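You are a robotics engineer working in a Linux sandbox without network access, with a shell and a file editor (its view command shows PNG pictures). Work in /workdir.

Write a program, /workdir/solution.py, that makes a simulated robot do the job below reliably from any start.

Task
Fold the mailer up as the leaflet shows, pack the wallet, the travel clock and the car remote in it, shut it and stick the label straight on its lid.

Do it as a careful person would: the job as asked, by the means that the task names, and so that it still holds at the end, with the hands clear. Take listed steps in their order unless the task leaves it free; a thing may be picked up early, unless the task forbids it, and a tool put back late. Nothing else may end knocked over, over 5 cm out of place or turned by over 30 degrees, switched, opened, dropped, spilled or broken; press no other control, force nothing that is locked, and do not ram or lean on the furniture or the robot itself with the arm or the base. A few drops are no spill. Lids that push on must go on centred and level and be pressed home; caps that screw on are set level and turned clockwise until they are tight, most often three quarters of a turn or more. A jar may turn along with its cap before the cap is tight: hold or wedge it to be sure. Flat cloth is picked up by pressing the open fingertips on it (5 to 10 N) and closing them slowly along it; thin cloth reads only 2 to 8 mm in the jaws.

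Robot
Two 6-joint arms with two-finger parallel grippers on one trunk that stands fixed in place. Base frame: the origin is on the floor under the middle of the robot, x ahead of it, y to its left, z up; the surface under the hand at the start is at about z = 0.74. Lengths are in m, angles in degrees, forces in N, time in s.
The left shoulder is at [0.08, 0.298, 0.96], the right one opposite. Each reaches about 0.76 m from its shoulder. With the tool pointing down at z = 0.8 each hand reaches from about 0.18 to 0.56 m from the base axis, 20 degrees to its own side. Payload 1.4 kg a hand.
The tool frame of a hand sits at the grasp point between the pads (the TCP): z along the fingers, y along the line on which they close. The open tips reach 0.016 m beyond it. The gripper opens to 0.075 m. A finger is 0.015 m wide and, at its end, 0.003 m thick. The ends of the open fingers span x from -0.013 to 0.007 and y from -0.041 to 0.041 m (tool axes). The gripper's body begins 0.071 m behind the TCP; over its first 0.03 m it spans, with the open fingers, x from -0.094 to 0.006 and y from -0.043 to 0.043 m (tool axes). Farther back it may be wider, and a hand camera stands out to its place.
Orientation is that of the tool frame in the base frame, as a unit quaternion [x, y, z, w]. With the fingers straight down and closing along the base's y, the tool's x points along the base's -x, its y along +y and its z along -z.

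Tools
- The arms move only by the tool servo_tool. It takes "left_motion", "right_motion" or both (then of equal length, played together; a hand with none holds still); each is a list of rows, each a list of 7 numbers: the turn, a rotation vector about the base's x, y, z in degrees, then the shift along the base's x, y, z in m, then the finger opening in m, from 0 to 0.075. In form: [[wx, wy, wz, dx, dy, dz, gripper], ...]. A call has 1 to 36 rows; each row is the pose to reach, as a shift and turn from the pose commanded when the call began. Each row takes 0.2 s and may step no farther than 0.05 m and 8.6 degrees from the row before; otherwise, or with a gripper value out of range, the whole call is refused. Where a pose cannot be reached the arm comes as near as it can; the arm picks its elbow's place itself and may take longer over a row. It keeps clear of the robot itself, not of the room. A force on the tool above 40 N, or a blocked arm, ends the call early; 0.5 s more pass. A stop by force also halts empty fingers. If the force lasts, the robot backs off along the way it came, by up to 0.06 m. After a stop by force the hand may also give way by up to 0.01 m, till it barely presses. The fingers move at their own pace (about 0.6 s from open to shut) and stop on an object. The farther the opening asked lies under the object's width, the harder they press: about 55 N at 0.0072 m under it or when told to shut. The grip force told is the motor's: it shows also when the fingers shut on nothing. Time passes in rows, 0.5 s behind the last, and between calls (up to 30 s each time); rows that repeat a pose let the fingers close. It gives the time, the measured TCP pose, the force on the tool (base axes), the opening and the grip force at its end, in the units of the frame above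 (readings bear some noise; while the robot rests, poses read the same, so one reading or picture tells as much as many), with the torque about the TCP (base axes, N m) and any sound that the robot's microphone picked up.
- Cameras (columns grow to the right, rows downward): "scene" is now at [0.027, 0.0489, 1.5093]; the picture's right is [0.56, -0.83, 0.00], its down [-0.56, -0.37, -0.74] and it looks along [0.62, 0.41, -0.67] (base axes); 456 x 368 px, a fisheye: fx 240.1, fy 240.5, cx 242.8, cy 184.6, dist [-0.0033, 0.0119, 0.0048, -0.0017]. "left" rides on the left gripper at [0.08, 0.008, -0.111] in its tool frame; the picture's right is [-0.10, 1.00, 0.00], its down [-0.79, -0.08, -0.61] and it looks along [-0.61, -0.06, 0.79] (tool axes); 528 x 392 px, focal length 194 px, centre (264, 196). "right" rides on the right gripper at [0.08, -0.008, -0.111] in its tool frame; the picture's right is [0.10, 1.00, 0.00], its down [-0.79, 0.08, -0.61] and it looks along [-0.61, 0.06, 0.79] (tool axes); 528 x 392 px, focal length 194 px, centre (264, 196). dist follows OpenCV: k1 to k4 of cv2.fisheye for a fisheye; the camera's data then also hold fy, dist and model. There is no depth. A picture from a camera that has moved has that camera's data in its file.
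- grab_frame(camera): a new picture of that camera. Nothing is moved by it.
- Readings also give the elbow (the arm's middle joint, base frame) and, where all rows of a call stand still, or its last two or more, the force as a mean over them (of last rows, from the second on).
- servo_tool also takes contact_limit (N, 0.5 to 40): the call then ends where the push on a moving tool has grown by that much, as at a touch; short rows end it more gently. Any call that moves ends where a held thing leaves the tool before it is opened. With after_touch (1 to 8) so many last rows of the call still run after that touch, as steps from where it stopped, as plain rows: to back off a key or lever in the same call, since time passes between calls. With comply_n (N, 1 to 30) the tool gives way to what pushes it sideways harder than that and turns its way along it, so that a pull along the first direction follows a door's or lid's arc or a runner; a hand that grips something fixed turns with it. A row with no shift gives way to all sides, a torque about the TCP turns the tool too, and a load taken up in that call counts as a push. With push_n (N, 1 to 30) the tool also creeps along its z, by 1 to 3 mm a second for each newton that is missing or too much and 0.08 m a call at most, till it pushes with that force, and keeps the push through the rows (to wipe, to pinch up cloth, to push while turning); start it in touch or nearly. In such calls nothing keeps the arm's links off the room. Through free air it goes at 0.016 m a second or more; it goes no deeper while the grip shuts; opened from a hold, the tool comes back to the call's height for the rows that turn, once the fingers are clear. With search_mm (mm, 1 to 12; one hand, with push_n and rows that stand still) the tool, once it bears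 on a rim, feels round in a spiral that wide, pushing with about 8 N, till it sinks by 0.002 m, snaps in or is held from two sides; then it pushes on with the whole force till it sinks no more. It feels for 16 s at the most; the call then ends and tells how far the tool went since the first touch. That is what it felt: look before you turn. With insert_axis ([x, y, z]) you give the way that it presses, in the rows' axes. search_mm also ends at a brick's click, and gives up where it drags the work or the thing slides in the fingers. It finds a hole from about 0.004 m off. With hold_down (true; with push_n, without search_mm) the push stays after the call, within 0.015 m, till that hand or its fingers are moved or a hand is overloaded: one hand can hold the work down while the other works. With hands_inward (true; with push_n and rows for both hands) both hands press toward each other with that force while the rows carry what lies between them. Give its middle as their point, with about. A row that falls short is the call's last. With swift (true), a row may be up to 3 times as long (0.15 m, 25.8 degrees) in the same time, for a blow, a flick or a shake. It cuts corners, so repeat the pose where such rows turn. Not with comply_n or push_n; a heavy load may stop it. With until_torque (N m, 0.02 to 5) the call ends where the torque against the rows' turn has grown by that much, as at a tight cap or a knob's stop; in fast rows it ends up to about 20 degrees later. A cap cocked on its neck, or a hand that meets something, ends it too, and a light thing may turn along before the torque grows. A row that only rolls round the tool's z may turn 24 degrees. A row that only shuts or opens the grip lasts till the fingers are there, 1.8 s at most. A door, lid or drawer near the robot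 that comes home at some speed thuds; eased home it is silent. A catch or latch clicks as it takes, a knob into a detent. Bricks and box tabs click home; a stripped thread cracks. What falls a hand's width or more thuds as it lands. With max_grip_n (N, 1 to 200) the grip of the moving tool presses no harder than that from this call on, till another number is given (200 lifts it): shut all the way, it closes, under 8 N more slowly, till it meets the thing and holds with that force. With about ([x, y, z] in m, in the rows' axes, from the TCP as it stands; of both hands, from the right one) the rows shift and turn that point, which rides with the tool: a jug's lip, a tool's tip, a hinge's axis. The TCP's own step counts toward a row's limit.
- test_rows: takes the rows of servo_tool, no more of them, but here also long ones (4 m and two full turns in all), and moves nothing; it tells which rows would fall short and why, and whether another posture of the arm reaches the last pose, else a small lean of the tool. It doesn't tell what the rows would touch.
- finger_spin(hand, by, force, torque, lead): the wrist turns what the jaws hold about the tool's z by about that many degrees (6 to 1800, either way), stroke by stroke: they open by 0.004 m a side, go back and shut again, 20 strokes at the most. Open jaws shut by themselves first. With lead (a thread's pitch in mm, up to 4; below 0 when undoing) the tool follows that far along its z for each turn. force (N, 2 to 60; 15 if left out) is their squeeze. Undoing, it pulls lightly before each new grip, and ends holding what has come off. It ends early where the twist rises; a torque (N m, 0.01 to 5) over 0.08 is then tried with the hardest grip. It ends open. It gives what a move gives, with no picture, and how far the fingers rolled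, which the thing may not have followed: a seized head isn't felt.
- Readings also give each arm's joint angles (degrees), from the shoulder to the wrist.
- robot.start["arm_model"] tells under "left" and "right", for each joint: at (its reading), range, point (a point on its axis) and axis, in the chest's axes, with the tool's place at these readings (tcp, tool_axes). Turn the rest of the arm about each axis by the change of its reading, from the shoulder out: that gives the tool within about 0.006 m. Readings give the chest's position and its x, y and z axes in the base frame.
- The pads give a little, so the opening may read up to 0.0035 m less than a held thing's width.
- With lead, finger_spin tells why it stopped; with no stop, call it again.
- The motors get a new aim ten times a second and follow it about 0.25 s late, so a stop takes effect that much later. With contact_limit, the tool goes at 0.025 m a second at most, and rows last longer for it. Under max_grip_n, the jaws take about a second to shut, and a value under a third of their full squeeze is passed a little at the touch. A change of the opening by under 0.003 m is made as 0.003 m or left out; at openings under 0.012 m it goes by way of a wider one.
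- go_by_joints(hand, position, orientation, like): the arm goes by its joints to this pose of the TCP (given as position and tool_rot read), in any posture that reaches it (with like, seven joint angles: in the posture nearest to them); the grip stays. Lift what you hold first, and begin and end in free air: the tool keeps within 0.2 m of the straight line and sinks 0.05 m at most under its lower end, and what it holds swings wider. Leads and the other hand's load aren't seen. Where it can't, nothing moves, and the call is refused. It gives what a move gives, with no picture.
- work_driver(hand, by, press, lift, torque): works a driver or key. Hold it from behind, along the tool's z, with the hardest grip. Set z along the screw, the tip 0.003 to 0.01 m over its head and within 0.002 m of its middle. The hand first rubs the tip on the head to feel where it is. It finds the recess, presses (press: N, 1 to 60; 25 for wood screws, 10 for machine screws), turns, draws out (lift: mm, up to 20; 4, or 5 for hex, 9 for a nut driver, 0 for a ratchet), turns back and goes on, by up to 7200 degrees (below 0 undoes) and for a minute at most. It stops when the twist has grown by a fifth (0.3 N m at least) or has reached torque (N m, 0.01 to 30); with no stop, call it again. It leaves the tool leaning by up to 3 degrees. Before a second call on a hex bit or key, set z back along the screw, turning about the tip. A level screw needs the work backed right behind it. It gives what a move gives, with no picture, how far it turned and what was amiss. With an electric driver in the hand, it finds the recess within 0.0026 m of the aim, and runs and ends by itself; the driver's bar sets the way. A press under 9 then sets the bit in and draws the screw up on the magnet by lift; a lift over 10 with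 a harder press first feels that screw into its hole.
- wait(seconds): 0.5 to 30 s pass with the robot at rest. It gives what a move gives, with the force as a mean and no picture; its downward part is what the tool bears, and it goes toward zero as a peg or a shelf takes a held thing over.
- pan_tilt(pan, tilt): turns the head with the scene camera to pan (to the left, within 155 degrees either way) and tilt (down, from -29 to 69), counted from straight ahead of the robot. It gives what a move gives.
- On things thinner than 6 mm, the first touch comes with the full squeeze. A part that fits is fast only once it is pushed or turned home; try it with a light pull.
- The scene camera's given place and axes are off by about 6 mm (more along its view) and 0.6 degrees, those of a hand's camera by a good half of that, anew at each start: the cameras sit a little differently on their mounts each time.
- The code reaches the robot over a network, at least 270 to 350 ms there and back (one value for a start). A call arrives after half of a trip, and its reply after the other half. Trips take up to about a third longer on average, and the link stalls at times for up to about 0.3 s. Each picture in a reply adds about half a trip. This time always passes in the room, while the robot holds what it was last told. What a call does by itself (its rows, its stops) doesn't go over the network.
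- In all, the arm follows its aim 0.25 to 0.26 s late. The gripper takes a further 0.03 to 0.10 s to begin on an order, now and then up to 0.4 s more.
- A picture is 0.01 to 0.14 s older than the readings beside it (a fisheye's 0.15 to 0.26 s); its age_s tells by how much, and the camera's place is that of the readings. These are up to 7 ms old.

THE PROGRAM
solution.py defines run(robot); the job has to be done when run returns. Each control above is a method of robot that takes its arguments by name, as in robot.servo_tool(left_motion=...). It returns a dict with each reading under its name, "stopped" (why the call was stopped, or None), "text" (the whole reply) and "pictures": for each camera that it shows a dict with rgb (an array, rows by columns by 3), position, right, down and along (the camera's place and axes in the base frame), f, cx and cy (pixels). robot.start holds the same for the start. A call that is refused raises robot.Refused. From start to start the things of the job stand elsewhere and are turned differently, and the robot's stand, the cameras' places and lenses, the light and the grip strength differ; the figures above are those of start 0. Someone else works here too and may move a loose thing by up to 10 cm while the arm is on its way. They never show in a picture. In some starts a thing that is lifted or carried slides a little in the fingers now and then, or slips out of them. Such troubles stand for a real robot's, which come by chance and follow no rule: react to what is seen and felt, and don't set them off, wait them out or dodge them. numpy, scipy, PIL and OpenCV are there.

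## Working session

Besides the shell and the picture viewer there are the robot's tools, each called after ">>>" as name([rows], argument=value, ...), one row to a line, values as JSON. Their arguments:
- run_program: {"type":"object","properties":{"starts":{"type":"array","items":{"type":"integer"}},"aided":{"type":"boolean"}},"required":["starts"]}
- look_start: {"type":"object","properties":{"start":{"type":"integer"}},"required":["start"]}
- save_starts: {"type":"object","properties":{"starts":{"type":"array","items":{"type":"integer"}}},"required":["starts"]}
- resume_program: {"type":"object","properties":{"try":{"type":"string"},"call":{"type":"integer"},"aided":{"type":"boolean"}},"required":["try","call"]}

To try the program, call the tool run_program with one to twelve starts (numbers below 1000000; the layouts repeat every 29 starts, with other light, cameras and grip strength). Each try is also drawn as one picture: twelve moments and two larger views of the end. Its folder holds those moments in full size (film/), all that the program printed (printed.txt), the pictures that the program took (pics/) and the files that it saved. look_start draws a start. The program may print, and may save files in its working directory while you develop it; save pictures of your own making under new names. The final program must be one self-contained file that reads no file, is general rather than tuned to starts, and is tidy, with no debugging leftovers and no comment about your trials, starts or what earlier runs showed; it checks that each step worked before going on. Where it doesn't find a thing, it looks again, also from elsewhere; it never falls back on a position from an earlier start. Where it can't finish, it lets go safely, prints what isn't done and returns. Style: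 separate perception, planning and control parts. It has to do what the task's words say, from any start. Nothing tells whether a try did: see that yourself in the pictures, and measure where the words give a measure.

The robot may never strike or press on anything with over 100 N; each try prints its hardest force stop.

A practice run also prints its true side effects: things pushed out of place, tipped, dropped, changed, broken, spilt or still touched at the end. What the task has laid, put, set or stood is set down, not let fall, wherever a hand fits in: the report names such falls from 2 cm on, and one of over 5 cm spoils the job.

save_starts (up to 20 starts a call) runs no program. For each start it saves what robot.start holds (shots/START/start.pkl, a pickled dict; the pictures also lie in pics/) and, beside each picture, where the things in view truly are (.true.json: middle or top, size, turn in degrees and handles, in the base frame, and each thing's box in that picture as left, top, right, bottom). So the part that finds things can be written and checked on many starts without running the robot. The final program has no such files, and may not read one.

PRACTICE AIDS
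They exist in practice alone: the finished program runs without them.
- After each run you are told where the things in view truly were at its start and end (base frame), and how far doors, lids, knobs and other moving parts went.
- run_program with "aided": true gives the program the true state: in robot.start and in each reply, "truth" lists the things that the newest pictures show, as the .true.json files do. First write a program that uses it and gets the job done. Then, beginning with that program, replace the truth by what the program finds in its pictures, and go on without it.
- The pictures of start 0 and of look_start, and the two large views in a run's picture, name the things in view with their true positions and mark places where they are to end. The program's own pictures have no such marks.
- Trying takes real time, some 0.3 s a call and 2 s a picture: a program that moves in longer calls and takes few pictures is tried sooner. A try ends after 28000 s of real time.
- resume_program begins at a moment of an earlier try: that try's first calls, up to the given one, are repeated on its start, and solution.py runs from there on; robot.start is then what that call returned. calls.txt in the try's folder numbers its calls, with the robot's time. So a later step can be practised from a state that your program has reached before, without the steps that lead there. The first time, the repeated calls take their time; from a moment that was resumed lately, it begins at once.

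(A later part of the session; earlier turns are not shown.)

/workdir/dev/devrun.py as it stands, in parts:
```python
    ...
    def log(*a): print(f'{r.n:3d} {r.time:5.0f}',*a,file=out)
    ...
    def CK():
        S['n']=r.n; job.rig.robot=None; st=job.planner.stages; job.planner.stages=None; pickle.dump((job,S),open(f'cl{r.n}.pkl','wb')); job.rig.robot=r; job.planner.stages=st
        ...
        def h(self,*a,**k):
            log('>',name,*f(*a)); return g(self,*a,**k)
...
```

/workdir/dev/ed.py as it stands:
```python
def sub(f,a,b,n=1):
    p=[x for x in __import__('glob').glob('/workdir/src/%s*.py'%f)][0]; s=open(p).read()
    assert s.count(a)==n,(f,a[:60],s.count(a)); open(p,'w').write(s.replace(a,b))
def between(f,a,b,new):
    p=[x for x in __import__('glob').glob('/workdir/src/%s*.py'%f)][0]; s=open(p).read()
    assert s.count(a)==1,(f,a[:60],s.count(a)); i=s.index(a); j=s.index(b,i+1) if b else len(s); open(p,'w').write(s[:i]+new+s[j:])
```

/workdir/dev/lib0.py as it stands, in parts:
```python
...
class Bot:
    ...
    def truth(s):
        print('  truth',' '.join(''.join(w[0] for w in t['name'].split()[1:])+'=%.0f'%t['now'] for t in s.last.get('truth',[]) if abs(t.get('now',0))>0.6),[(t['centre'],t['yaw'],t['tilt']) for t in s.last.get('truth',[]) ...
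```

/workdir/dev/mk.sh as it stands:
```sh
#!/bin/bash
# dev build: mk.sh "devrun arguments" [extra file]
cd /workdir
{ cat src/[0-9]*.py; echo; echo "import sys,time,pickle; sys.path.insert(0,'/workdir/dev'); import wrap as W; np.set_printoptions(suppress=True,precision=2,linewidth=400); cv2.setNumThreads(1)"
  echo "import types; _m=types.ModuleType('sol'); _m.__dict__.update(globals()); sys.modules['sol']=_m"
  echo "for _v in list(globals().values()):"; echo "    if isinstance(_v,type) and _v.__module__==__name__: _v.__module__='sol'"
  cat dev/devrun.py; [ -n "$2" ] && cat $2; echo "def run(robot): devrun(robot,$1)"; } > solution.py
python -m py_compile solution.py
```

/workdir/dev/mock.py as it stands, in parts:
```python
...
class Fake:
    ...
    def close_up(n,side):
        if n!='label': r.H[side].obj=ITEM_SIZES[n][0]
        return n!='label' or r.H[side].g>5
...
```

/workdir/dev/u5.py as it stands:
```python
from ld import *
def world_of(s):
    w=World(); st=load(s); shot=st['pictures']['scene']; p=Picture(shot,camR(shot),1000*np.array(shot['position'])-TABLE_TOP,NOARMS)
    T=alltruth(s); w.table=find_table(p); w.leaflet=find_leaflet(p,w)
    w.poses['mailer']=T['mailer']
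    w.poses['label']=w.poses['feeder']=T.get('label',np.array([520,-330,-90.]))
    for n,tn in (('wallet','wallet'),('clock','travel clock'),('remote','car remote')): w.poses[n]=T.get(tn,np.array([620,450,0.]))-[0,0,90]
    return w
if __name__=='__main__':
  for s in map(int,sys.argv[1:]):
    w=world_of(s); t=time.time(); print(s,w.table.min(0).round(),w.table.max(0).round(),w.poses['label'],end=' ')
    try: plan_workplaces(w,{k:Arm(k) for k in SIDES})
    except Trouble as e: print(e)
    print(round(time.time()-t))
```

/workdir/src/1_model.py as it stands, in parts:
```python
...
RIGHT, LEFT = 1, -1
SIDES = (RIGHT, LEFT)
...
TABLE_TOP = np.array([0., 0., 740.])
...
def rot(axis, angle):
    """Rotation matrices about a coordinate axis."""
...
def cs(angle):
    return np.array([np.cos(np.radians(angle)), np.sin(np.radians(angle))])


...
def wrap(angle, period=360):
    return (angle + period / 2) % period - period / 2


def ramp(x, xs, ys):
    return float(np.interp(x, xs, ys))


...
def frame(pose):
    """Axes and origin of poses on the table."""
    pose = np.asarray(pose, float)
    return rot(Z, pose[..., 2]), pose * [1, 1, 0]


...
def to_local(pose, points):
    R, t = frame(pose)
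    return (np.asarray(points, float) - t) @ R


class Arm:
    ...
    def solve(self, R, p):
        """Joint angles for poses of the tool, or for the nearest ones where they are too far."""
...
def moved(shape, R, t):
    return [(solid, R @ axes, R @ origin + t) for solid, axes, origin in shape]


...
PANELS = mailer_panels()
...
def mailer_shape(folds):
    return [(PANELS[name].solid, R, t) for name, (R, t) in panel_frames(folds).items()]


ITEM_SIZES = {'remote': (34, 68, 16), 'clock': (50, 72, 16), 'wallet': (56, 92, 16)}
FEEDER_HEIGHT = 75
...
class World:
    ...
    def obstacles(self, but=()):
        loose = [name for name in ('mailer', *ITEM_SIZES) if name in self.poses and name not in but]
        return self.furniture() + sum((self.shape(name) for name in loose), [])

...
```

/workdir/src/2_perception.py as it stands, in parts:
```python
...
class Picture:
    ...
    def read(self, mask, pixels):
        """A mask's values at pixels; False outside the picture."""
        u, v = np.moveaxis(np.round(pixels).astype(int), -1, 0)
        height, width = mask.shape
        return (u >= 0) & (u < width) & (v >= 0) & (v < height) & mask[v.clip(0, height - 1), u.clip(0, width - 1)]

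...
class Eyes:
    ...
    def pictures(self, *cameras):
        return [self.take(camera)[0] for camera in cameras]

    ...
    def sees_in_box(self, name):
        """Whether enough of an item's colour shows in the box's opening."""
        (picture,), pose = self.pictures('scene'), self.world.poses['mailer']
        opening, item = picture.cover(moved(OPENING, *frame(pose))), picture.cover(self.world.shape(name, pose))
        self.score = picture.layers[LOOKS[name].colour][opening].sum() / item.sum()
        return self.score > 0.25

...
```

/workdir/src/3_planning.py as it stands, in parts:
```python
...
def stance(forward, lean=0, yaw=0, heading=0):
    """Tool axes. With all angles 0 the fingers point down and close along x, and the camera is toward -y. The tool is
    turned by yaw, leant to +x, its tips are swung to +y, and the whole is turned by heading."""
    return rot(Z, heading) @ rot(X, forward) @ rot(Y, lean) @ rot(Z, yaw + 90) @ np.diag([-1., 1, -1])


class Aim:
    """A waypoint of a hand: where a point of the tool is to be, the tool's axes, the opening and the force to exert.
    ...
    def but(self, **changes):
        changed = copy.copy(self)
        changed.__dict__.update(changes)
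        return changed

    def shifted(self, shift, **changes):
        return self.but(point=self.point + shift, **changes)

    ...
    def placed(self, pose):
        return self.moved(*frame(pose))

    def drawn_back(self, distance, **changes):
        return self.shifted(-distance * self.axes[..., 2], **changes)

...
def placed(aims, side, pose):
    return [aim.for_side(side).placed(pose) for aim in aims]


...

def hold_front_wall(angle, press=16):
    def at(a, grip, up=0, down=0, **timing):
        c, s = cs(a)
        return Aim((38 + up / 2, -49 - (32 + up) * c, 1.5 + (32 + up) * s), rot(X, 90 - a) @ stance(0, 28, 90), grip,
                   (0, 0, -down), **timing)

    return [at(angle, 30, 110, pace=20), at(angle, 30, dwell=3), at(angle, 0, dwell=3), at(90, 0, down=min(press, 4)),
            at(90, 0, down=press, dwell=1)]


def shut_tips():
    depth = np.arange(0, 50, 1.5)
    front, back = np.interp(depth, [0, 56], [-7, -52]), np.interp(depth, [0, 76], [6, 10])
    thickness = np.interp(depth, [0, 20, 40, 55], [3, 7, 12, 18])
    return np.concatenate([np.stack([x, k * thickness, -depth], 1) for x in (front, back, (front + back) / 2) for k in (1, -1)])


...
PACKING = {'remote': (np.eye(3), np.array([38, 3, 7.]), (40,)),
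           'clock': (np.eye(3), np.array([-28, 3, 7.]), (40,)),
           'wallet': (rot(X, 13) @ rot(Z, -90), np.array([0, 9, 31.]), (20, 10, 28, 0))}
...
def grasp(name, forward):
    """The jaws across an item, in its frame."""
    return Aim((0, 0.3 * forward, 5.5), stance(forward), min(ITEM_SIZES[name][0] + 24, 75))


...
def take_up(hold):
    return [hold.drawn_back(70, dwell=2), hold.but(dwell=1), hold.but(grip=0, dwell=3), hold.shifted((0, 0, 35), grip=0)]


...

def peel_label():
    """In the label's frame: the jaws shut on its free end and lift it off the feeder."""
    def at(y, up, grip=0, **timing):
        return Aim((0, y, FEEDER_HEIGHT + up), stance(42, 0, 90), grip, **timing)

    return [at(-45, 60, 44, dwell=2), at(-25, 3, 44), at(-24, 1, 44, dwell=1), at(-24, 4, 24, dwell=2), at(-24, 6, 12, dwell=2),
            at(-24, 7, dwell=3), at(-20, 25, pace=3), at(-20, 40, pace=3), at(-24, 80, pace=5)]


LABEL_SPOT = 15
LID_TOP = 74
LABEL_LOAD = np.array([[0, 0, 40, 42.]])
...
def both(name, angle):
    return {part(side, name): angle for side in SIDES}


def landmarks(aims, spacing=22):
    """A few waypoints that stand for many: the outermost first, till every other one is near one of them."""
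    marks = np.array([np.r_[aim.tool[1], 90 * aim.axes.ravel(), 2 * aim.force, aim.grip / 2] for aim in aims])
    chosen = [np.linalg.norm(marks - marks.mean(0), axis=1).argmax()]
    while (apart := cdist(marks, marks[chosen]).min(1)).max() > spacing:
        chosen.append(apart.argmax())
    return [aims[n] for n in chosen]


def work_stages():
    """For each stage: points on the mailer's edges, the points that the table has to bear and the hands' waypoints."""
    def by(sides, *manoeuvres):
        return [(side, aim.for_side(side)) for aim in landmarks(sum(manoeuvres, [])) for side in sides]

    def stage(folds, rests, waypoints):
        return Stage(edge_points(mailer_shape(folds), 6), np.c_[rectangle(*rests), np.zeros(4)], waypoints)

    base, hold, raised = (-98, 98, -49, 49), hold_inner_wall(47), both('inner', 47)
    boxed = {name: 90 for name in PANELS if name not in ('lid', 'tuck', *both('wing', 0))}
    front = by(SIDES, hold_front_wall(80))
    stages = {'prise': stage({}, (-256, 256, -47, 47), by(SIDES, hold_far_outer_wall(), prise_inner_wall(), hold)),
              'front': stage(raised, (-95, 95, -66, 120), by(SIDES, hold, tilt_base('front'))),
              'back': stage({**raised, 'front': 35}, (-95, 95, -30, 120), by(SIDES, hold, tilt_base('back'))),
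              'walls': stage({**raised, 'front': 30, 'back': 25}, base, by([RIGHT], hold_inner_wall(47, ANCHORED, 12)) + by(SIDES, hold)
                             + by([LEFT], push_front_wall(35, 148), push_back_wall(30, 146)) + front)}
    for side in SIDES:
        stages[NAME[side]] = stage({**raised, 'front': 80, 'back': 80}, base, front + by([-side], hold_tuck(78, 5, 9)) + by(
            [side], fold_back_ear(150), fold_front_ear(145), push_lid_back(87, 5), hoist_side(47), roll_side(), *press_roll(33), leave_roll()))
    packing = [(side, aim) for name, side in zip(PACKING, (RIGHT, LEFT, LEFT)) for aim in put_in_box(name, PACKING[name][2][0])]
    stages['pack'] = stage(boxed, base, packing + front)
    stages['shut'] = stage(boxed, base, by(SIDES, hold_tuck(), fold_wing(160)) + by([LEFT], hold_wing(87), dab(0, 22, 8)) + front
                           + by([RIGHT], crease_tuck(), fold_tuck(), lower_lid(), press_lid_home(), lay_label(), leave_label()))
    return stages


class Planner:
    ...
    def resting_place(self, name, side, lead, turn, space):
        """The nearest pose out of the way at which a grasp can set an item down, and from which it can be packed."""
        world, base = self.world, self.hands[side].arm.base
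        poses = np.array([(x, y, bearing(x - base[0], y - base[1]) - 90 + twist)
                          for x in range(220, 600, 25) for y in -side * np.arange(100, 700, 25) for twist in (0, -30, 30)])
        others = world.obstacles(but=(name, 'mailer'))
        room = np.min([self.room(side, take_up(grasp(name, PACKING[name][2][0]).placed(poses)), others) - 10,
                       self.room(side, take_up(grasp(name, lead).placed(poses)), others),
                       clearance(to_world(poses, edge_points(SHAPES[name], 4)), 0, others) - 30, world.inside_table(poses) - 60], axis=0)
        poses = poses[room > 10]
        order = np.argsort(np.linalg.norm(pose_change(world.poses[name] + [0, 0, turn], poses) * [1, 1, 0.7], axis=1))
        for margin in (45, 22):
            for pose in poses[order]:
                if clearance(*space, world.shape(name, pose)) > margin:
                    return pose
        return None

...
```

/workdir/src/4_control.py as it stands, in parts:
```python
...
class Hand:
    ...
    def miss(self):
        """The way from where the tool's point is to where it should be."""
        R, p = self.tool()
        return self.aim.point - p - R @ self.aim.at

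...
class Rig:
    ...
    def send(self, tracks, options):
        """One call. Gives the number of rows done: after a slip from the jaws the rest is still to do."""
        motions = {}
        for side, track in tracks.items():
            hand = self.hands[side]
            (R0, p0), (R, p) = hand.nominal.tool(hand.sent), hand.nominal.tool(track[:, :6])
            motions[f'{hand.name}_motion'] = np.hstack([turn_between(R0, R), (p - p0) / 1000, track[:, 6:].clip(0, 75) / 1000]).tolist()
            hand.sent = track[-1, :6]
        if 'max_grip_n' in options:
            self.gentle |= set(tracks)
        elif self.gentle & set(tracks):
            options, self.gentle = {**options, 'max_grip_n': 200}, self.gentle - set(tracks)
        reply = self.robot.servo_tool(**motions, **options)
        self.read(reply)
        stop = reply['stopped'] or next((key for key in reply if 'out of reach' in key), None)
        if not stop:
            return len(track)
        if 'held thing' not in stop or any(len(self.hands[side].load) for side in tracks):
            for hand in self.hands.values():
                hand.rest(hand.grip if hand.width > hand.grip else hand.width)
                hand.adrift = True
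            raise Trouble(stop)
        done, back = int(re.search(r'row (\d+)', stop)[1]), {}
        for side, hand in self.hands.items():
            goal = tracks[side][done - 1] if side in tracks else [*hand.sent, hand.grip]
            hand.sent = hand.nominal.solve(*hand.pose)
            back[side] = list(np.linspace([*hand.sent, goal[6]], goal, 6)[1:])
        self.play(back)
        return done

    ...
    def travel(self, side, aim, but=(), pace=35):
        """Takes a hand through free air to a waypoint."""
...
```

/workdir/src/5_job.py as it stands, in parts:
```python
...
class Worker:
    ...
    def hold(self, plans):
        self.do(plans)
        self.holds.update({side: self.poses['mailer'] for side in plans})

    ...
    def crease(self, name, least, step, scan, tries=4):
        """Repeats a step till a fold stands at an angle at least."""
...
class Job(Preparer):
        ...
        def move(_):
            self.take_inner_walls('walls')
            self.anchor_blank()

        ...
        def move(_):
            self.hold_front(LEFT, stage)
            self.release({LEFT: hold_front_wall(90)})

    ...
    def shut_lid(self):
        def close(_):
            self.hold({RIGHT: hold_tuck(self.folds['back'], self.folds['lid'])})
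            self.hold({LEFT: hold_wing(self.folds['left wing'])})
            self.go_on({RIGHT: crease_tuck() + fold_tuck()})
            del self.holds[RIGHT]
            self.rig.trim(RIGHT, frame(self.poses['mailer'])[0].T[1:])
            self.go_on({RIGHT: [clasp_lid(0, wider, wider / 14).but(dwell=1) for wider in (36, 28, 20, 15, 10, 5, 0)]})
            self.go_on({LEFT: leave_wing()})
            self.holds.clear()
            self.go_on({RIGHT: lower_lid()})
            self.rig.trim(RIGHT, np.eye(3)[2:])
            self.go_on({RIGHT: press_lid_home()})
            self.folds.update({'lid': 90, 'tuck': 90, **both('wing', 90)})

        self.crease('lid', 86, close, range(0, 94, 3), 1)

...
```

```bash
cd /workdir && cat dev/ed.py && python - <<'EOF'
exec(open('/workdir/dev/ed.py').read())
sub(4,"""            hand.sent = hand.nominal.solve(*hand.pose)
""","""            hand.sent, hand.adrift = hand.nominal.solve(*hand.pose), True
""")
between(3,"def hold_front_wall(angle, press=16):","def shut_tips():",'''def hold_front_wall(angle, press=16):
    """The jaws come down wide and well to the front, as the wrist would otherwise land on the tuck flap."""
    def at(a, grip, up=0, down=0, **timing):
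        (c, s), out = cs(a), max(grip / 2 - 13, 0)
        return Aim((38 + up / 2, -49 - (32 + up) * c - out * s, 1.5 + (32 + up) * s - out * c), rot(X, 90 - a) @ stance(0, 28, 90),
                   grip, (0, 0, -down), **timing)

    return [at(angle, 64, 110, pace=20), at(angle, 64, dwell=1), at(angle, 26, dwell=2), at(angle, 0, dwell=3),
            at(90, 0, down=min(press, 4)), at(90, 0, down=press, dwell=1)]


''')
sub(3,"""    return Aim((0, 0.3 * forward, 5.5), stance(forward), min(ITEM_SIZES[name][0] + 24, 75))""",
"""    return Aim((0, 0.3 * forward, ramp(forward, [-24, -6, 12, 40], [9, 5.5, 5.5, 8.5])), stance(forward), min(ITEM_SIZES[name][0] + 24, 75))""")
sub(3,"""    return [hold.drawn_back(70, dwell=2), hold.but(dwell=1), hold.but(grip=0, dwell=3), hold.shifted((0, 0, 35), grip=0)]""",
"""    return [hold.drawn_back(70, dwell=2), hold.drawn_back(12), hold.but(pace=4, dwell=1), hold.but(grip=0, dwell=3),
            hold.shifted((0, 0, 35), grip=0)]""")
between(3,"def peel_label():","LABEL_SPOT = 15",'''def peel_label():
    """In the label's frame: the lower finger goes under its free end, and the jaws shut on that and lift it off the feeder."""
    def at(y, up, grip=0, **timing):
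        return Aim((0, y, FEEDER_HEIGHT + up), stance(42, 0, 90), grip, finger=1, **timing)

    return [at(-61, 45, 44, dwell=2), at(-46, -14, 44), at(-36, -14, 36, pace=5), at(-27, -13, 30, pace=4, dwell=2),
            at(-24, -6, 20, dwell=2), at(-21, 1, 12, dwell=2), at(-20, 5, dwell=3), at(-16, 25, pace=3), at(-16, 40, pace=3),
            at(-24, 80, pace=5)]


''')
sub(2,"return self.score > 0.25","return self.score > 0.12")
sub(5,"self.crease('lid', 86, close, range(0, 94, 3), 1)","self.crease('lid', 80, close, range(0, 94, 3), 1)")
sub(3,"""        others = world.obstacles(but=(name, 'mailer'))
        room = np.min([self.room(side, take_up(grasp(name, PACKING[name][2][0]).placed(poses)), others) - 10,""",
"""        others, box = world.obstacles(but=(name, 'mailer')), moved(mailer_shape(BOXED), *frame(self.places['pack']))
        room = np.min([self.room(side, take_up(grasp(name, PACKING[name][2][0]).placed(poses)), others + box) - 12,""")
sub(3,"""    boxed = {name: 90 for name in PANELS if name not in ('lid', 'tuck', *both('wing', 0))}
""","")
sub(3,"stage(boxed, base, packing","stage(BOXED, base, packing")
sub(3,"stage(boxed, base, by(SIDES","stage(BOXED, base, by(SIDES")
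sub(3,"""def landmarks(aims""","""BOXED = {name: 90 for name in PANELS if name not in ('lid', 'tuck', *both('wing', 0))}


def landmarks(aims""")
EOF
cat > dev/x_peel.py <<'EOF'
def exp(job,r,log):
    job.CK()
    job.rig.travel(RIGHT, peel_label()[0].placed(job.poses['label']))
    job.eyes.close_up('label', RIGHT); P=placed(peel_label(), RIGHT, job.poses['label'])
    def lab():
        t=r.truth['label']; return to_local(job.poses['label'],np.array(t['centre'])*1000-TABLE_TOP).round(1),round(wrap(t['yaw']-job.poses['label'][2],180),1),t.get('tilt')
    for a,b in ((0,4),(4,5),(5,6),(6,7),(7,10)):
        job.rig.move({RIGHT:P[a:b]}); job.eyes.pictures(RIGHT); h=job.hands[RIGHT]; log('peel',b,(h.miss()@frame(job.poses['label'])[0]).round(1),'w',round(h.width,2),r.last['right_contact_force'],*lab())
    job.eyes.pictures('scene')
    raise SystemExit
EOF
sed -i 's/    except Exception as e:\n        res=/XX/' dev/devrun.py; sed -i 's/^    raise SystemExit$/    job.back_off=job.park=lambda:0/' dev/x_peel.py; dev/mk.sh "aid=False,upto=2,after=exp" dev/x_peel.py; cd dev; python mock.py 18 6 24 2>&1 | tail -8 | cut -c1-400
```

```text
def sub(f,a,b,n=1):
    p=[x for x in __import__('glob').glob('/workdir/src/%s*.py'%f)][0]; s=open(p).read()
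    assert s.count(a)==n,(f,a[:60],s.count(a)); open(p,'w').write(s.replace(a,b))
def between(f,a,b,new):
    p=[x for x in __import__('glob').glob('/workdir/src/%s*.py'%f)][0]; s=open(p).read()
    assert s.count(a)==1,(f,a[:60],s.count(a)); i=s.index(a); j=s.index(b,i+1) if b else len(s); open(p,'w').write(s[:i]+new+s[j:])
Interrupted: the left hand cannot reach that far.
The label is on the lid, turned by 0 degrees.
6 11/0 89/1 209/10 289/0 391/1 459/1 636/2 788/3 857/1 902/7 943/1 1010/1 1082/0 1185/2 calls 271 wal>[376. 500.] rem>[ 401. -300.] drag drag drag rem>[432.  -3.] clo>[432.  63.] wal>[425.  29.]
    {'right': (380, 75, -82), 'left': (380, 15, -98), 'pack': (425, 35, -90), 'shut': (410, -5, -98)} {'stick the labe:F6r': 3, 'stick the labe:F7r': -7}
Interrupted: the left hand cannot reach that far.
The label is on the lid, turned by 0 degrees.
24 8/0 92/1 159/8 238/0 341/1 409/1 584/1 736/3 805/1 904/6 947/4 1014/0 1086/0 1189/2 calls 267 raki rem>[ 500. -297.] drag rem>[432.  -3.] raki clo>[522. 352.] clo>[432.  63.] wal>[425.  29.]
    {'right': (380, 35, -82), 'left': (380, 15, -98), 'pack': (425, 35, -90), 'shut': (410, -5, -98)} {'stick the labe:F6r': 3, 'stick the labe:F7r': -7}
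```

>>> run_program(starts=[0,7,17,18,20,23,8,3], aided=true)

```text
start 0: the program ran to its end; ended at 126 s after 77 calls; force stops 0; side effects: post label is still touched; picture: runs/116_start0/film.png
truly, at the start (base frame, m): mailer middle [0.415, 0.146, 0.741], turned 22.0 degrees; wallet middle [0.37, 0.535, 0.748], turned -57.0 degrees; mailer inside top [0.414, 0.15, 0.743], turned 22.0 degrees; travel clock middle [0.541, 0.518, 0.748], turned -55.0 degrees; car remote middle [0.407, -0.11, 0.748], turned 50.0 degrees; label middle [0.441, -0.235, 0.815], turned -90.0 degrees; mailer left lid wing middle [0.249, 0.259, 0.741], turned to 0.0 degrees (shut 90.0, open 0.0); mailer lid middle [0.353, 0.302, 0.741], turned to -0.0 degrees (shut 90.0, open 0.0); mailer left back ear middle [0.276, 0.18, 0.741], turned to 0.0 degrees (shut 90.0, open 0.0); mailer tuck flap middle [0.324, 0.375, 0.741], turned to -0.0 degrees (shut 90.0, open 0.0); mailer back wall middle [0.384, 0.225, 0.741], turned to -0.0 degrees (shut 90.0, open 0.0); mailer left outer wall middle [0.291, 0.096, 0.741], turned to -0.0 degrees (shut 90.0, open 0.0); mailer right lid wing middle [0.459, 0.342, 0.741], turned to 0.0 degrees (shut 90.0, open 0.0); mailer left wall top middle [0.254, 0.082, 0.741], turned to -0.0 degrees (shut 90.0, open 0.0); label feeder middle [0.489, -0.235, 0.777], turned -90.0 degrees; mailer right back ear middle [0.493, 0.266, 0.741], turned to 0.0 degrees (shut 90.0, open 0.0)
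truly, at the end (base frame, m): mailer middle [0.415, 0.146, 0.741], turned 22.0 degrees; wallet middle [0.37, 0.535, 0.748], turned -57.0 degrees; mailer inside top [0.414, 0.15, 0.743], turned 22.0 degrees; travel clock middle [0.541, 0.518, 0.748], turned -55.0 degrees; car remote middle [0.407, -0.11, 0.748], turned 50.0 degrees; label middle [0.43, -0.236, 0.878], turned -90.0 degrees; label feeder middle [0.489, -0.235, 0.777], turned -90.0 degrees; mailer left front ear middle [0.337, 0.026, 0.741], turned to -0.0 degrees (shut 90.0, open 0.0); mailer tuck flap middle [0.324, 0.375, 0.741], turned to -0.0 degrees (shut 90.0, open 0.0); mailer front wall middle [0.446, 0.068, 0.741], turned to 0.0 degrees (shut 90.0, open 0.0); mailer left lid wing middle [0.249, 0.259, 0.741], turned to 0.0 degrees (shut 90.0, open 0.0); mailer lid middle [0.353, 0.302, 0.741], turned to -0.0 degrees (shut 90.0, open 0.0); mailer left outer wall middle [0.291, 0.096, 0.741], turned to -0.0 degrees (shut 90.0, open 0.0); mailer left wall top middle [0.254, 0.082, 0.741], turned to -0.0 degrees (shut 90.0, open 0.0); mailer left inner wall middle [0.219, 0.068, 0.741], turned to -0.0 degrees (shut 90.0, open 0.0); mailer right front ear middle [0.554, 0.112, 0.741], turned to -0.0 degrees (shut 90.0, open 0.0)
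truly, parts that move: mailer left lid wing turns from 90 (shut) to 0 (open) degrees: 0 at the start, 0 to 0 on the way, 0 at the end; mailer lid turns from 90 (shut) to 0 (open) degrees: -0 at the start, -0 to -0 on the way, -0 at the end; mailer left back ear turns from 90 (shut) to 0 (open) degrees: 0 at the start, 0 to 0 on the way, 0 at the end; mailer tuck flap turns from 90 (shut) to 0 (open) degrees: -0 at the start, -0 to -0 on the way, -0 at the end; mailer back wall turns from 90 (shut) to 0 (open) degrees: -0 at the start, -0 to -0 on the way, -0 at the end; mailer left outer wall turns from 90 (shut) to 0 (open) degrees: -0 at the start, -0 to -0 on the way, -0 at the end; mailer right lid wing turns from 90 (shut) to 0 (open) degrees: 0 at the start, 0 to 0 on the way, 0 at the end; mailer left wall top turns from 90 (shut) to 0 (open) degrees: -0 at the start, -0 to -0 on the way, -0 at the end
OK 123

start 7: the program ran to its end; ended at 135 s after 77 calls; force stops 0; side effects: post label is still touched; picture: runs/116_start7/film.png
truly, at the start (base frame, m): mailer middle [0.26, 0.121, 0.741], turned -111.0 degrees; wallet middle [0.243, 0.495, 0.748], turned 13.0 degrees; mailer inside top [0.264, 0.119, 0.743], turned -111.0 degrees; travel clock middle [0.438, 0.455, 0.748], turned -3.0 degrees; car remote middle [0.379, -0.253, 0.748], turned 9.0 degrees; label middle [0.514, -0.169, 0.815], turned -53.0 degrees; mailer left outer wall middle [0.309, 0.246, 0.741], turned to -0.0 degrees (shut 90.0, open 0.0); mailer left wall top middle [0.323, 0.282, 0.741], turned to -0.0 degrees (shut 90.0, open 0.0); mailer left front ear middle [0.225, 0.259, 0.741], turned to -0.0 degrees (shut 90.0, open 0.0); mailer left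 inner wall middle [0.336, 0.317, 0.741], turned to -0.0 degrees (shut 90.0, open 0.0); mailer left back ear middle [0.38, 0.199, 0.741], turned to 0.0 degrees (shut 90.0, open 0.0); mailer front wall middle [0.181, 0.151, 0.741], turned to -0.0 degrees (shut 90.0, open 0.0); mailer back wall middle [0.339, 0.09, 0.741], turned to -0.0 degrees (shut 90.0, open 0.0); mailer left lid wing middle [0.456, 0.166, 0.741], turned to 0.0 degrees (shut 90.0, open 0.0); mailer lid middle [0.416, 0.06, 0.741], turned to -0.0 degrees (shut 90.0, open 0.0); mailer right front ear middle [0.14, 0.042, 0.741], turned to -0.0 degrees (shut 90.0, open 0.0)
truly, at the end (base frame, m): mailer middle [0.26, 0.121, 0.741], turned -111.0 degrees; wallet middle [0.243, 0.495, 0.748], turned 13.0 degrees; mailer inside top [0.264, 0.119, 0.743], turned -111.0 degrees; travel clock middle [0.438, 0.455, 0.748], turned -3.0 degrees; car remote middle [0.379, -0.253, 0.748], turned 9.0 degrees; label middle [0.503, -0.175, 0.881], turned -53.0 degrees; label feeder middle [0.553, -0.14, 0.777], turned -53.0 degrees; mailer right lid wing middle [0.374, -0.045, 0.741], turned to 0.0 degrees (shut 90.0, open 0.0); mailer tuck flap middle [0.49, 0.031, 0.741], turned to -0.0 degrees (shut 90.0, open 0.0); mailer right back ear middle [0.295, -0.018, 0.741], turned to 0.0 degrees (shut 90.0, open 0.0); mailer lid middle [0.416, 0.06, 0.741], turned to -0.0 degrees (shut 90.0, open 0.0); mailer back wall middle [0.339, 0.09, 0.741], turned to -0.0 degrees (shut 90.0, open 0.0); mailer left inner wall middle [0.336, 0.317, 0.741], turned to -0.0 degrees (shut 90.0, open 0.0); mailer right inner wall middle [0.183, -0.076, 0.741], turned to -0.0 degrees (shut 90.0, open 0.0); mailer right wall top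 middle [0.197, -0.04, 0.741], turned to -0.0 degrees (shut 90.0, open 0.0); mailer left front ear middle [0.225, 0.259, 0.741], turned to -0.0 degrees (shut 90.0, open 0.0)
truly, parts that move: mailer left outer wall turns from 90 (shut) to 0 (open) degrees: -0 at the start, -0 to -0 on the way, -0 at the end; mailer left wall top turns from 90 (shut) to 0 (open) degrees: -0 at the start, -0 to -0 on the way, -0 at the end; mailer left front ear turns from 90 (shut) to 0 (open) degrees: -0 at the start, -0 to -0 on the way, -0 at the end; mailer left inner wall turns from 90 (shut) to 0 (open) degrees: -0 at the start, -0 to -0 on the way, -0 at the end; mailer left back ear turns from 90 (shut) to 0 (open) degrees: 0 at the start, 0 to 0 on the way, 0 at the end; mailer front wall turns from 90 (shut) to 0 (open) degrees: -0 at the start, -0 to -0 on the way, -0 at the end; mailer back wall turns from 90 (shut) to 0 (open) degrees: -0 at the start, -0 to -0 on the way, -0 at the end; mailer left lid wing turns from 90 (shut) to 0 (open) degrees: 0 at the start, 0 to 0 on the way, 0 at the end
OK 132

start 17: the program ran to its end; ended at 139 s after 80 calls; force stops 0; side effects: post label is still touched; picture: runs/116_start17/film.png
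truly, at the start (base frame, m): mailer middle [0.296, 0.027, 0.741], turned -88.0 degrees; wallet middle [0.482, 0.279, 0.748], turned 39.0 degrees; mailer inside top [0.3, 0.028, 0.743], turned -88.0 degrees; travel clock middle [0.337, 0.454, 0.748], turned 133.0 degrees; car remote middle [0.379, -0.31, 0.748], turned -167.0 degrees; label middle [0.537, -0.186, 0.815], turned -105.0 degrees; mailer right outer wall middle [0.301, -0.106, 0.741], turned to -0.0 degrees (shut 90.0, open 0.0); mailer right wall top middle [0.303, -0.145, 0.741], turned to -0.0 degrees (shut 90.0, open 0.0); mailer right back ear middle [0.383, -0.086, 0.741], turned to 0.0 degrees (shut 90.0, open 0.0); mailer right inner wall middle [0.304, -0.183, 0.741], turned to -0.0 degrees (shut 90.0, open 0.0); mailer right front ear middle [0.218, -0.092, 0.741], turned to -0.0 degrees (shut 90.0, open 0.0); mailer right lid wing middle [0.466, -0.079, 0.741], turned to 0.0 degrees (shut 90.0, open 0.0); mailer back wall middle [0.381, 0.031, 0.741], turned to -0.0 degrees (shut 90.0, open 0.0); mailer left outer wall middle [0.291, 0.161, 0.741], turned to -0.0 degrees (shut 90.0, open 0.0); mailer left wall top middle [0.289, 0.2, 0.741], turned to -0.0 degrees (shut 90.0, open 0.0); mailer left inner wall middle [0.288, 0.238, 0.741], turned to -0.0 degrees (shut 90.0, open 0.0)
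truly, at the end (base frame, m): mailer middle [0.296, 0.027, 0.741], turned -88.0 degrees; wallet middle [0.482, 0.279, 0.748], turned 39.0 degrees; mailer inside top [0.3, 0.028, 0.743], turned -88.0 degrees; travel clock middle [0.337, 0.454, 0.748], turned 133.0 degrees; car remote middle [0.379, -0.31, 0.748], turned -167.0 degrees; label middle [0.526, -0.184, 0.877], turned -105.0 degrees; label feeder middle [0.584, -0.199, 0.777], turned -106.0 degrees; mailer right lid wing middle [0.466, -0.079, 0.741], turned to 0.0 degrees (shut 90.0, open 0.0); mailer right back ear middle [0.383, -0.086, 0.741], turned to 0.0 degrees (shut 90.0, open 0.0); mailer right inner wall middle [0.304, -0.183, 0.741], turned to -0.0 degrees (shut 90.0, open 0.0); mailer right wall top middle [0.303, -0.145, 0.741], turned to -0.0 degrees (shut 90.0, open 0.0); mailer lid middle [0.463, 0.034, 0.741], turned to -0.0 degrees (shut 90.0, open 0.0); mailer right outer wall middle [0.301, -0.106, 0.741], turned to -0.0 degrees (shut 90.0, open 0.0); mailer tuck flap middle [0.543, 0.037, 0.741], turned to -0.0 degrees (shut 90.0, open 0.0); mailer back wall middle [0.381, 0.031, 0.741], turned to -0.0 degrees (shut 90.0, open 0.0); mailer right front ear middle [0.218, -0.092, 0.741], turned to -0.0 degrees (shut 90.0, open 0.0)
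truly, parts that move: mailer right outer wall turns from 90 (shut) to 0 (open) degrees: -0 at the start, -0 to -0 on the way, -0 at the end; mailer right wall top turns from 90 (shut) to 0 (open) degrees: -0 at the start, -0 to -0 on the way, -0 at the end; mailer right back ear turns from 90 (shut) to 0 (open) degrees: 0 at the start, 0 to 0 on the way, 0 at the end; mailer right inner wall turns from 90 (shut) to 0 (open) degrees: -0 at the start, -0 to -0 on the way, -0 at the end; mailer right front ear turns from 90 (shut) to 0 (open) degrees: -0 at the start, -0 to -0 on the way, -0 at the end; mailer right lid wing turns from 90 (shut) to 0 (open) degrees: 0 at the start, 0 to 0 on the way, 0 at the end; mailer back wall turns from 90 (shut) to 0 (open) degrees: -0 at the start, -0 to -0 on the way, -0 at the end; mailer left outer wall turns from 90 (shut) to 0 (open) degrees: -0 at the start, -0 to -0 on the way, -0 at the end
OK 136

start 18: the program ran to its end; ended at 129 s after 80 calls; force stops 0; side effects: post label is still touched; picture: runs/116_start18/film.png
truly, at the start (base frame, m): mailer middle [0.213, 0.166, 0.741], turned -82.0 degrees; wallet middle [0.336, 0.557, 0.748], turned -147.0 degrees; mailer inside top [0.217, 0.167, 0.743], turned -82.0 degrees; travel clock middle [0.358, 0.432, 0.748], turned 148.0 degrees; car remote middle [0.237, -0.195, 0.748], turned 115.0 degrees; label middle [0.378, -0.28, 0.815], turned -89.0 degrees; label feeder middle [0.426, -0.28, 0.777], turned -89.0 degrees; mailer left back ear middle [0.279, 0.293, 0.741], turned to 0.0 degrees (shut 90.0, open 0.0); mailer left outer wall middle [0.194, 0.299, 0.741], turned to -0.0 degrees (shut 90.0, open 0.0); mailer left wall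 top middle [0.189, 0.338, 0.741], turned to -0.0 degrees (shut 90.0, open 0.0); mailer left lid wing middle [0.362, 0.302, 0.741], turned to 0.0 degrees (shut 90.0, open 0.0); mailer back wall middle [0.297, 0.178, 0.741], turned to -0.0 degrees (shut 90.0, open 0.0); mailer left inner wall middle [0.183, 0.375, 0.741], turned to -0.0 degrees (shut 90.0, open 0.0); mailer lid middle [0.379, 0.19, 0.741], turned to -0.0 degrees (shut 90.0, open 0.0); mailer front wall middle [0.13, 0.155, 0.741], turned to -0.0 degrees (shut 90.0, open 0.0); mailer tuck flap middle [0.457, 0.201, 0.741], turned to -0.0 degrees (shut 90.0, open 0.0)
truly, at the end (base frame, m): mailer middle [0.213, 0.166, 0.741], turned -82.0 degrees; wallet middle [0.336, 0.557, 0.748], turned -147.0 degrees; mailer inside top [0.217, 0.167, 0.743], turned -82.0 degrees; travel clock middle [0.358, 0.432, 0.748], turned 148.0 degrees; car remote middle [0.237, -0.195, 0.748], turned 115.0 degrees; label middle [0.366, -0.282, 0.882], turned -89.0 degrees; label feeder middle [0.426, -0.28, 0.777], turned -89.0 degrees; mailer left inner wall middle [0.183, 0.375, 0.741], turned to -0.0 degrees (shut 90.0, open 0.0); mailer right inner wall middle [0.243, -0.042, 0.741], turned to -0.0 degrees (shut 90.0, open 0.0); mailer left wall top middle [0.189, 0.338, 0.741], turned to -0.0 degrees (shut 90.0, open 0.0); mailer right wall top middle [0.237, -0.005, 0.741], turned to -0.0 degrees (shut 90.0, open 0.0); mailer left outer wall middle [0.194, 0.299, 0.741], turned to -0.0 degrees (shut 90.0, open 0.0); mailer left back ear middle [0.279, 0.293, 0.741], turned to 0.0 degrees (shut 90.0, open 0.0); mailer left front ear middle [0.115, 0.27, 0.741], turned to -0.0 degrees (shut 90.0, open 0.0); mailer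 right outer wall middle [0.232, 0.034, 0.741], turned to -0.0 degrees (shut 90.0, open 0.0); mailer left lid wing middle [0.362, 0.302, 0.741], turned to 0.0 degrees (shut 90.0, open 0.0)
truly, parts that move: mailer left back ear turns from 90 (shut) to 0 (open) degrees: 0 at the start, 0 to 0 on the way, 0 at the end; mailer left outer wall turns from 90 (shut) to 0 (open) degrees: -0 at the start, -0 to -0 on the way, -0 at the end; mailer left wall top turns from 90 (shut) to 0 (open) degrees: -0 at the start, -0 to -0 on the way, -0 at the end; mailer left lid wing turns from 90 (shut) to 0 (open) degrees: 0 at the start, 0 to 0 on the way, 0 at the end; mailer back wall turns from 90 (shut) to 0 (open) degrees: -0 at the start, -0 to -0 on the way, -0 at the end; mailer left inner wall turns from 90 (shut) to 0 (open) degrees: -0 at the start, -0 to -0 on the way, -0 at the end; mailer lid turns from 90 (shut) to 0 (open) degrees: -0 at the start, -0 to -0 on the way, -0 at the end; mailer front wall turns from 90 (shut) to 0 (open) degrees: -0 at the start, -0 to -0 on the way, -0 at the end
OK 126

start 20: the program ran to its end; ended at 136 s after 77 calls; force stops 0; side effects: post label is still touched; picture: runs/116_start20/film.png
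truly, at the start (base frame, m): mailer middle [0.433, 0.172, 0.741], turned -84.0 degrees; wallet middle [0.554, 0.394, 0.748], turned -3.0 degrees; mailer inside top [0.437, 0.172, 0.743], turned -84.0 degrees; travel clock middle [0.628, 0.58, 0.748], turned -27.0 degrees; car remote middle [0.375, -0.128, 0.748], turned -120.0 degrees; label middle [0.564, -0.142, 0.815], turned -106.0 degrees; mailer right front ear middle [0.362, 0.048, 0.741], turned to -0.0 degrees (shut 90.0, open 0.0); mailer right wall top middle [0.45, 0.0, 0.741], turned to -0.0 degrees (shut 90.0, open 0.0); mailer right outer wall middle [0.446, 0.039, 0.741], turned to -0.0 degrees (shut 90.0, open 0.0); mailer front wall middle [0.349, 0.163, 0.741], turned to 0.0 degrees (shut 90.0, open 0.0); mailer right inner wall middle [0.454, -0.038, 0.741], turned to -0.0 degrees (shut 90.0, open 0.0); mailer right back ear middle [0.527, 0.064, 0.741], turned to 0.0 degrees (shut 90.0, open 0.0); mailer left inner wall middle [0.411, 0.382, 0.741], turned to -0.0 degrees (shut 90.0, open 0.0); mailer left front ear middle [0.338, 0.279, 0.741], turned to -0.0 degrees (shut 90.0, open 0.0); mailer left wall top middle [0.415, 0.344, 0.741], turned to -0.0 degrees (shut 90.0, open 0.0); mailer back wall middle [0.517, 0.181, 0.741], turned to -0.0 degrees (shut 90.0, open 0.0)
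truly, at the end (base frame, m): mailer middle [0.433, 0.172, 0.741], turned -84.0 degrees; wallet middle [0.554, 0.394, 0.748], turned -3.0 degrees; mailer inside top [0.437, 0.172, 0.743], turned -84.0 degrees; travel clock middle [0.628, 0.58, 0.748], turned -27.0 degrees; car remote middle [0.375, -0.128, 0.748], turned -120.0 degrees; label middle [0.554, -0.141, 0.877], turned -106.0 degrees; label feeder middle [0.61, -0.156, 0.777], turned -106.0 degrees; mailer right inner wall middle [0.454, -0.038, 0.741], turned to -0.0 degrees (shut 90.0, open 0.0); mailer right wall top middle [0.45, 0.0, 0.741], turned to -0.0 degrees (shut 90.0, open 0.0); mailer right outer wall middle [0.446, 0.039, 0.741], turned to -0.0 degrees (shut 90.0, open 0.0); mailer right back ear middle [0.527, 0.064, 0.741], turned to 0.0 degrees (shut 90.0, open 0.0); mailer right lid wing middle [0.61, 0.076, 0.741], turned to 0.0 degrees (shut 90.0, open 0.0); mailer right front ear middle [0.362, 0.048, 0.741], turned to -0.0 degrees (shut 90.0, open 0.0); mailer back wall middle [0.517, 0.181, 0.741], turned to -0.0 degrees (shut 90.0, open 0.0); mailer left inner wall middle [0.411, 0.382, 0.741], turned to -0.0 degrees (shut 90.0, open 0.0); mailer lid middle [0.599, 0.189, 0.741], turned to -0.0 degrees (shut 90.0, open 0.0)
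truly, parts that move: mailer right front ear turns from 90 (shut) to 0 (open) degrees: -0 at the start, -0 to -0 on the way, -0 at the end; mailer right wall top turns from 90 (shut) to 0 (open) degrees: -0 at the start, -0 to -0 on the way, -0 at the end; mailer right outer wall turns from 90 (shut) to 0 (open) degrees: -0 at the start, -0 to -0 on the way, -0 at the end; mailer front wall turns from 90 (shut) to 0 (open) degrees: 0 at the start, 0 to 0 on the way, 0 at the end; mailer right inner wall turns from 90 (shut) to 0 (open) degrees: -0 at the start, -0 to -0 on the way, -0 at the end; mailer right back ear turns from 90 (shut) to 0 (open) degrees: 0 at the start, 0 to 0 on the way, 0 at the end; mailer left inner wall turns from 90 (shut) to 0 (open) degrees: -0 at the start, -0 to -0 on the way, -0 at the end; mailer left front ear turns from 90 (shut) to 0 (open) degrees: -0 at the start, -0 to -0 on the way, -0 at the end
OK 133

start 23: the program ran to its end; ended at 140 s after 77 calls; force stops 0; side effects: post label is still touched; picture: runs/116_start23/film.png
truly, at the start (base frame, m): mailer middle [0.382, 0.198, 0.741], turned -90.0 degrees; wallet middle [0.332, 0.569, 0.748], turned 2.0 degrees; mailer inside top [0.386, 0.198, 0.743], turned -90.0 degrees; travel clock middle [0.485, 0.479, 0.748], turned 43.0 degrees; car remote middle [0.245, -0.163, 0.748], turned 33.0 degrees; label middle [0.469, -0.274, 0.815], turned -67.0 degrees; mailer right front ear middle [0.299, 0.082, 0.741], turned to -0.0 degrees (shut 90.0, open 0.0); mailer right wall top middle [0.382, 0.026, 0.741], turned to -0.0 degrees (shut 90.0, open 0.0); mailer right inner wall middle [0.382, -0.012, 0.741], turned to -0.0 degrees (shut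 90.0, open 0.0); mailer right outer wall middle [0.382, 0.064, 0.741], turned to -0.0 degrees (shut 90.0, open 0.0); mailer left front ear middle [0.3, 0.315, 0.741], turned to -0.0 degrees (shut 90.0, open 0.0); mailer front wall middle [0.298, 0.199, 0.741], turned to 0.0 degrees (shut 90.0, open 0.0); mailer left outer wall middle [0.383, 0.332, 0.741], turned to -0.0 degrees (shut 90.0, open 0.0); mailer right back ear middle [0.465, 0.082, 0.741], turned to 0.0 degrees (shut 90.0, open 0.0); mailer left wall top middle [0.383, 0.371, 0.741], turned to -0.0 degrees (shut 90.0, open 0.0); mailer left inner wall middle [0.383, 0.409, 0.741], turned to -0.0 degrees (shut 90.0, open 0.0)
truly, at the end (base frame, m): mailer middle [0.382, 0.198, 0.741], turned -90.0 degrees; wallet middle [0.332, 0.569, 0.748], turned 2.0 degrees; mailer inside top [0.386, 0.198, 0.743], turned -90.0 degrees; travel clock middle [0.485, 0.479, 0.748], turned 43.0 degrees; car remote middle [0.245, -0.163, 0.748], turned 33.0 degrees; label middle [0.458, -0.278, 0.881], turned -67.0 degrees; label feeder middle [0.514, -0.256, 0.777], turned -67.0 degrees; mailer right inner wall middle [0.382, -0.012, 0.741], turned to -0.0 degrees (shut 90.0, open 0.0); mailer left inner wall middle [0.383, 0.409, 0.741], turned to -0.0 degrees (shut 90.0, open 0.0); mailer left front ear middle [0.3, 0.315, 0.741], turned to -0.0 degrees (shut 90.0, open 0.0); mailer right wall top middle [0.382, 0.026, 0.741], turned to -0.0 degrees (shut 90.0, open 0.0); mailer left wall top middle [0.383, 0.371, 0.741], turned to -0.0 degrees (shut 90.0, open 0.0); mailer left outer wall middle [0.383, 0.332, 0.741], turned to -0.0 degrees (shut 90.0, open 0.0); mailer right outer wall middle [0.382, 0.064, 0.741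], turned to -0.0 degrees (shut 90.0, open 0.0); mailer right back ear middle [0.465, 0.082, 0.741], turned to 0.0 degrees (shut 90.0, open 0.0); mailer right lid wing middle [0.548, 0.085, 0.741], turned to 0.0 degrees (shut 90.0, open 0.0)
truly, parts that move: mailer right front ear turns from 90 (shut) to 0 (open) degrees: -0 at the start, -0 to -0 on the way, -0 at the end; mailer right wall top turns from 90 (shut) to 0 (open) degrees: -0 at the start, -0 to -0 on the way, -0 at the end; mailer right inner wall turns from 90 (shut) to 0 (open) degrees: -0 at the start, -0 to -0 on the way, -0 at the end; mailer right outer wall turns from 90 (shut) to 0 (open) degrees: -0 at the start, -0 to -0 on the way, -0 at the end; mailer left front ear turns from 90 (shut) to 0 (open) degrees: -0 at the start, -0 to -0 on the way, -0 at the end; mailer front wall turns from 90 (shut) to 0 (open) degrees: 0 at the start, 0 to 0 on the way, 0 at the end; mailer left outer wall turns from 90 (shut) to 0 (open) degrees: -0 at the start, -0 to -0 on the way, -0 at the end; mailer right back ear turns from 90 (shut) to 0 (open) degrees: 0 at the start, 0 to 0 on the way, 0 at the end
OK 137

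start 8: the program ran to its end; ended at 139 s after 77 calls; force stops 0; side effects: post label is still touched; picture: runs/116_start8/film.png
truly, at the start (base frame, m): mailer middle [0.549, 0.127, 0.741], turned 106.0 degrees; wallet middle [0.487, 0.422, 0.748], turned 128.0 degrees; mailer inside top [0.545, 0.126, 0.743], turned 106.0 degrees; travel clock middle [0.615, 0.419, 0.748], turned -116.0 degrees; car remote middle [0.494, -0.431, 0.748], turned -71.0 degrees; label middle [0.647, -0.343, 0.815], turned -76.0 degrees; mailer right lid wing middle [0.357, 0.188, 0.741], turned to 0.0 degrees (shut 90.0, open 0.0); mailer tuck flap middle [0.312, 0.057, 0.741], turned to -0.0 degrees (shut 90.0, open 0.0); mailer lid middle [0.388, 0.079, 0.741], turned to -0.0 degrees (shut 90.0, open 0.0); mailer right back ear middle [0.436, 0.215, 0.741], turned to 0.0 degrees (shut 90.0, open 0.0); mailer back wall middle [0.467, 0.103, 0.741], turned to -0.0 degrees (shut 90.0, open 0.0); mailer left lid wing middle [0.421, -0.029, 0.741], turned to 0.0 degrees (shut 90.0, open 0.0); mailer right outer wall middle [0.511, 0.255, 0.741], turned to -0.0 degrees (shut 90.0, open 0.0); mailer right wall top middle [0.5, 0.293, 0.741], turned to -0.0 degrees (shut 90.0, open 0.0); mailer left back ear middle [0.502, -0.008, 0.741], turned to 0.0 degrees (shut 90.0, open 0.0); mailer right inner wall middle [0.489, 0.329, 0.741], turned to -0.0 degrees (shut 90.0, open 0.0)
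truly, at the end (base frame, m): mailer middle [0.549, 0.127, 0.741], turned 106.0 degrees; wallet middle [0.487, 0.422, 0.748], turned 128.0 degrees; mailer inside top [0.545, 0.126, 0.743], turned 106.0 degrees; travel clock middle [0.615, 0.419, 0.748], turned -116.0 degrees; car remote middle [0.494, -0.431, 0.748], turned -71.0 degrees; label middle [0.634, -0.343, 0.88], turned -75.0 degrees; label feeder middle [0.693, -0.331, 0.777], turned -76.0 degrees; mailer left inner wall middle [0.608, -0.076, 0.741], turned to -0.0 degrees (shut 90.0, open 0.0); mailer left outer wall middle [0.586, -0.002, 0.741], turned to -0.0 degrees (shut 90.0, open 0.0); mailer left back ear middle [0.502, -0.008, 0.741], turned to 0.0 degrees (shut 90.0, open 0.0); mailer left lid wing middle [0.421, -0.029, 0.741], turned to 0.0 degrees (shut 90.0, open 0.0); mailer left front ear middle [0.661, 0.038, 0.741], turned to -0.0 degrees (shut 90.0, open 0.0); mailer right inner wall middle [0.489, 0.329, 0.741], turned to -0.0 degrees (shut 90.0, open 0.0)
truly, parts that move: mailer right lid wing turns from 90 (shut) to 0 (open) degrees: 0 at the start, 0 to 0 on the way, 0 at the end; mailer tuck flap turns from 90 (shut) to 0 (open) degrees: -0 at the start, -0 to -0 on the way, -0 at the end; mailer lid turns from 90 (shut) to 0 (open) degrees: -0 at the start, -0 to -0 on the way, -0 at the end; mailer right back ear turns from 90 (shut) to 0 (open) degrees: 0 at the start, 0 to 0 on the way, 0 at the end; mailer back wall turns from 90 (shut) to 0 (open) degrees: -0 at the start, -0 to -0 on the way, -0 at the end; mailer left lid wing turns from 90 (shut) to 0 (open) degrees: 0 at the start, 0 to 0 on the way, 0 at the end; mailer right outer wall turns from 90 (shut) to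 0 (open) degrees: -0 at the start, -0 to -0 on the way, -0 at the end; mailer right wall top turns from 90 (shut) to 0 (open) degrees: -0 at the start, -0 to -0 on the way, -0 at the end
OK 136

start 3: the program ran to its end; ended at 124 s after 64 calls; force stops 0; side effects: none; picture: runs/116_start3/film.png
truly, at the start (base frame, m): mailer middle [0.445, -0.031, 0.741], turned -96.0 degrees; wallet middle [0.261, 0.142, 0.748], turned 173.0 degrees; mailer inside top [0.449, -0.032, 0.743], turned -96.0 degrees; travel clock middle [0.271, 0.347, 0.748], turned 132.0 degrees; car remote middle [0.36, -0.309, 0.748], turned -38.0 degrees; label middle [0.325, -0.467, 0.815], turned -105.0 degrees; mailer right front ear middle [0.351, -0.138, 0.741], turned to -0.0 degrees (shut 90.0, open 0.0); mailer right inner wall middle [0.423, -0.241, 0.741], turned to -0.0 degrees (shut 90.0, open 0.0); mailer right wall top middle [0.427, -0.203, 0.741], turned to -0.0 degrees (shut 90.0, open 0.0); mailer front wall middle [0.362, -0.022, 0.741], turned to 0.0 degrees (shut 90.0, open 0.0); mailer left front ear middle [0.375, 0.093, 0.741], turned to -0.0 degrees (shut 90.0, open 0.0); mailer right outer wall middle [0.431, -0.164, 0.741], turned to -0.0 degrees (shut 90.0, open 0.0); mailer right back ear middle [0.516, -0.156, 0.741], turned to 0.0 degrees (shut 90.0, open 0.0); mailer left outer wall middle [0.459, 0.102, 0.741], turned to -0.0 degrees (shut 90.0, open 0.0); mailer left wall top middle [0.464, 0.141, 0.741], turned to -0.0 degrees (shut 90.0, open 0.0); label feeder middle [0.371, -0.479, 0.777], turned -105.0 degrees
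truly, at the end (base frame, m): mailer middle [0.445, -0.031, 0.741], turned -96.0 degrees; wallet middle [0.261, 0.142, 0.748], turned 173.0 degrees; mailer inside top [0.449, -0.032, 0.743], turned -96.0 degrees; travel clock middle [0.271, 0.347, 0.748], turned 132.0 degrees; car remote middle [0.36, -0.309, 0.748], turned -38.0 degrees; label middle [0.325, -0.467, 0.815], turned -105.0 degrees; label feeder middle [0.371, -0.479, 0.777], turned -105.0 degrees; mailer right inner wall middle [0.423, -0.241, 0.741], turned to -0.0 degrees (shut 90.0, open 0.0)
truly, parts that move: mailer right front ear turns from 90 (shut) to 0 (open) degrees: -0 at the start, -0 to -0 on the way, -0 at the end; mailer right inner wall turns from 90 (shut) to 0 (open) degrees: -0 at the start, -0 to -0 on the way, -0 at the end; mailer right wall top turns from 90 (shut) to 0 (open) degrees: -0 at the start, -0 to -0 on the way, -0 at the end; mailer front wall turns from 90 (shut) to 0 (open) degrees: 0 at the start, 0 to 0 on the way, 0 at the end; mailer left front ear turns from 90 (shut) to 0 (open) degrees: -0 at the start, -0 to -0 on the way, -0 at the end; mailer right outer wall turns from 90 (shut) to 0 (open) degrees: -0 at the start, -0 to -0 on the way, -0 at the end; mailer right back ear turns from 90 (shut) to 0 (open) degrees: 0 at the start, 0 to 0 on the way, 0 at the end; mailer left outer wall turns from 90 (shut) to 0 (open) degrees: -0 at the start, -0 to -0 on the way, -0 at the end
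FAIL measure the arms: Trouble('left hand out of reach, approached as far as the arm can') 122
```

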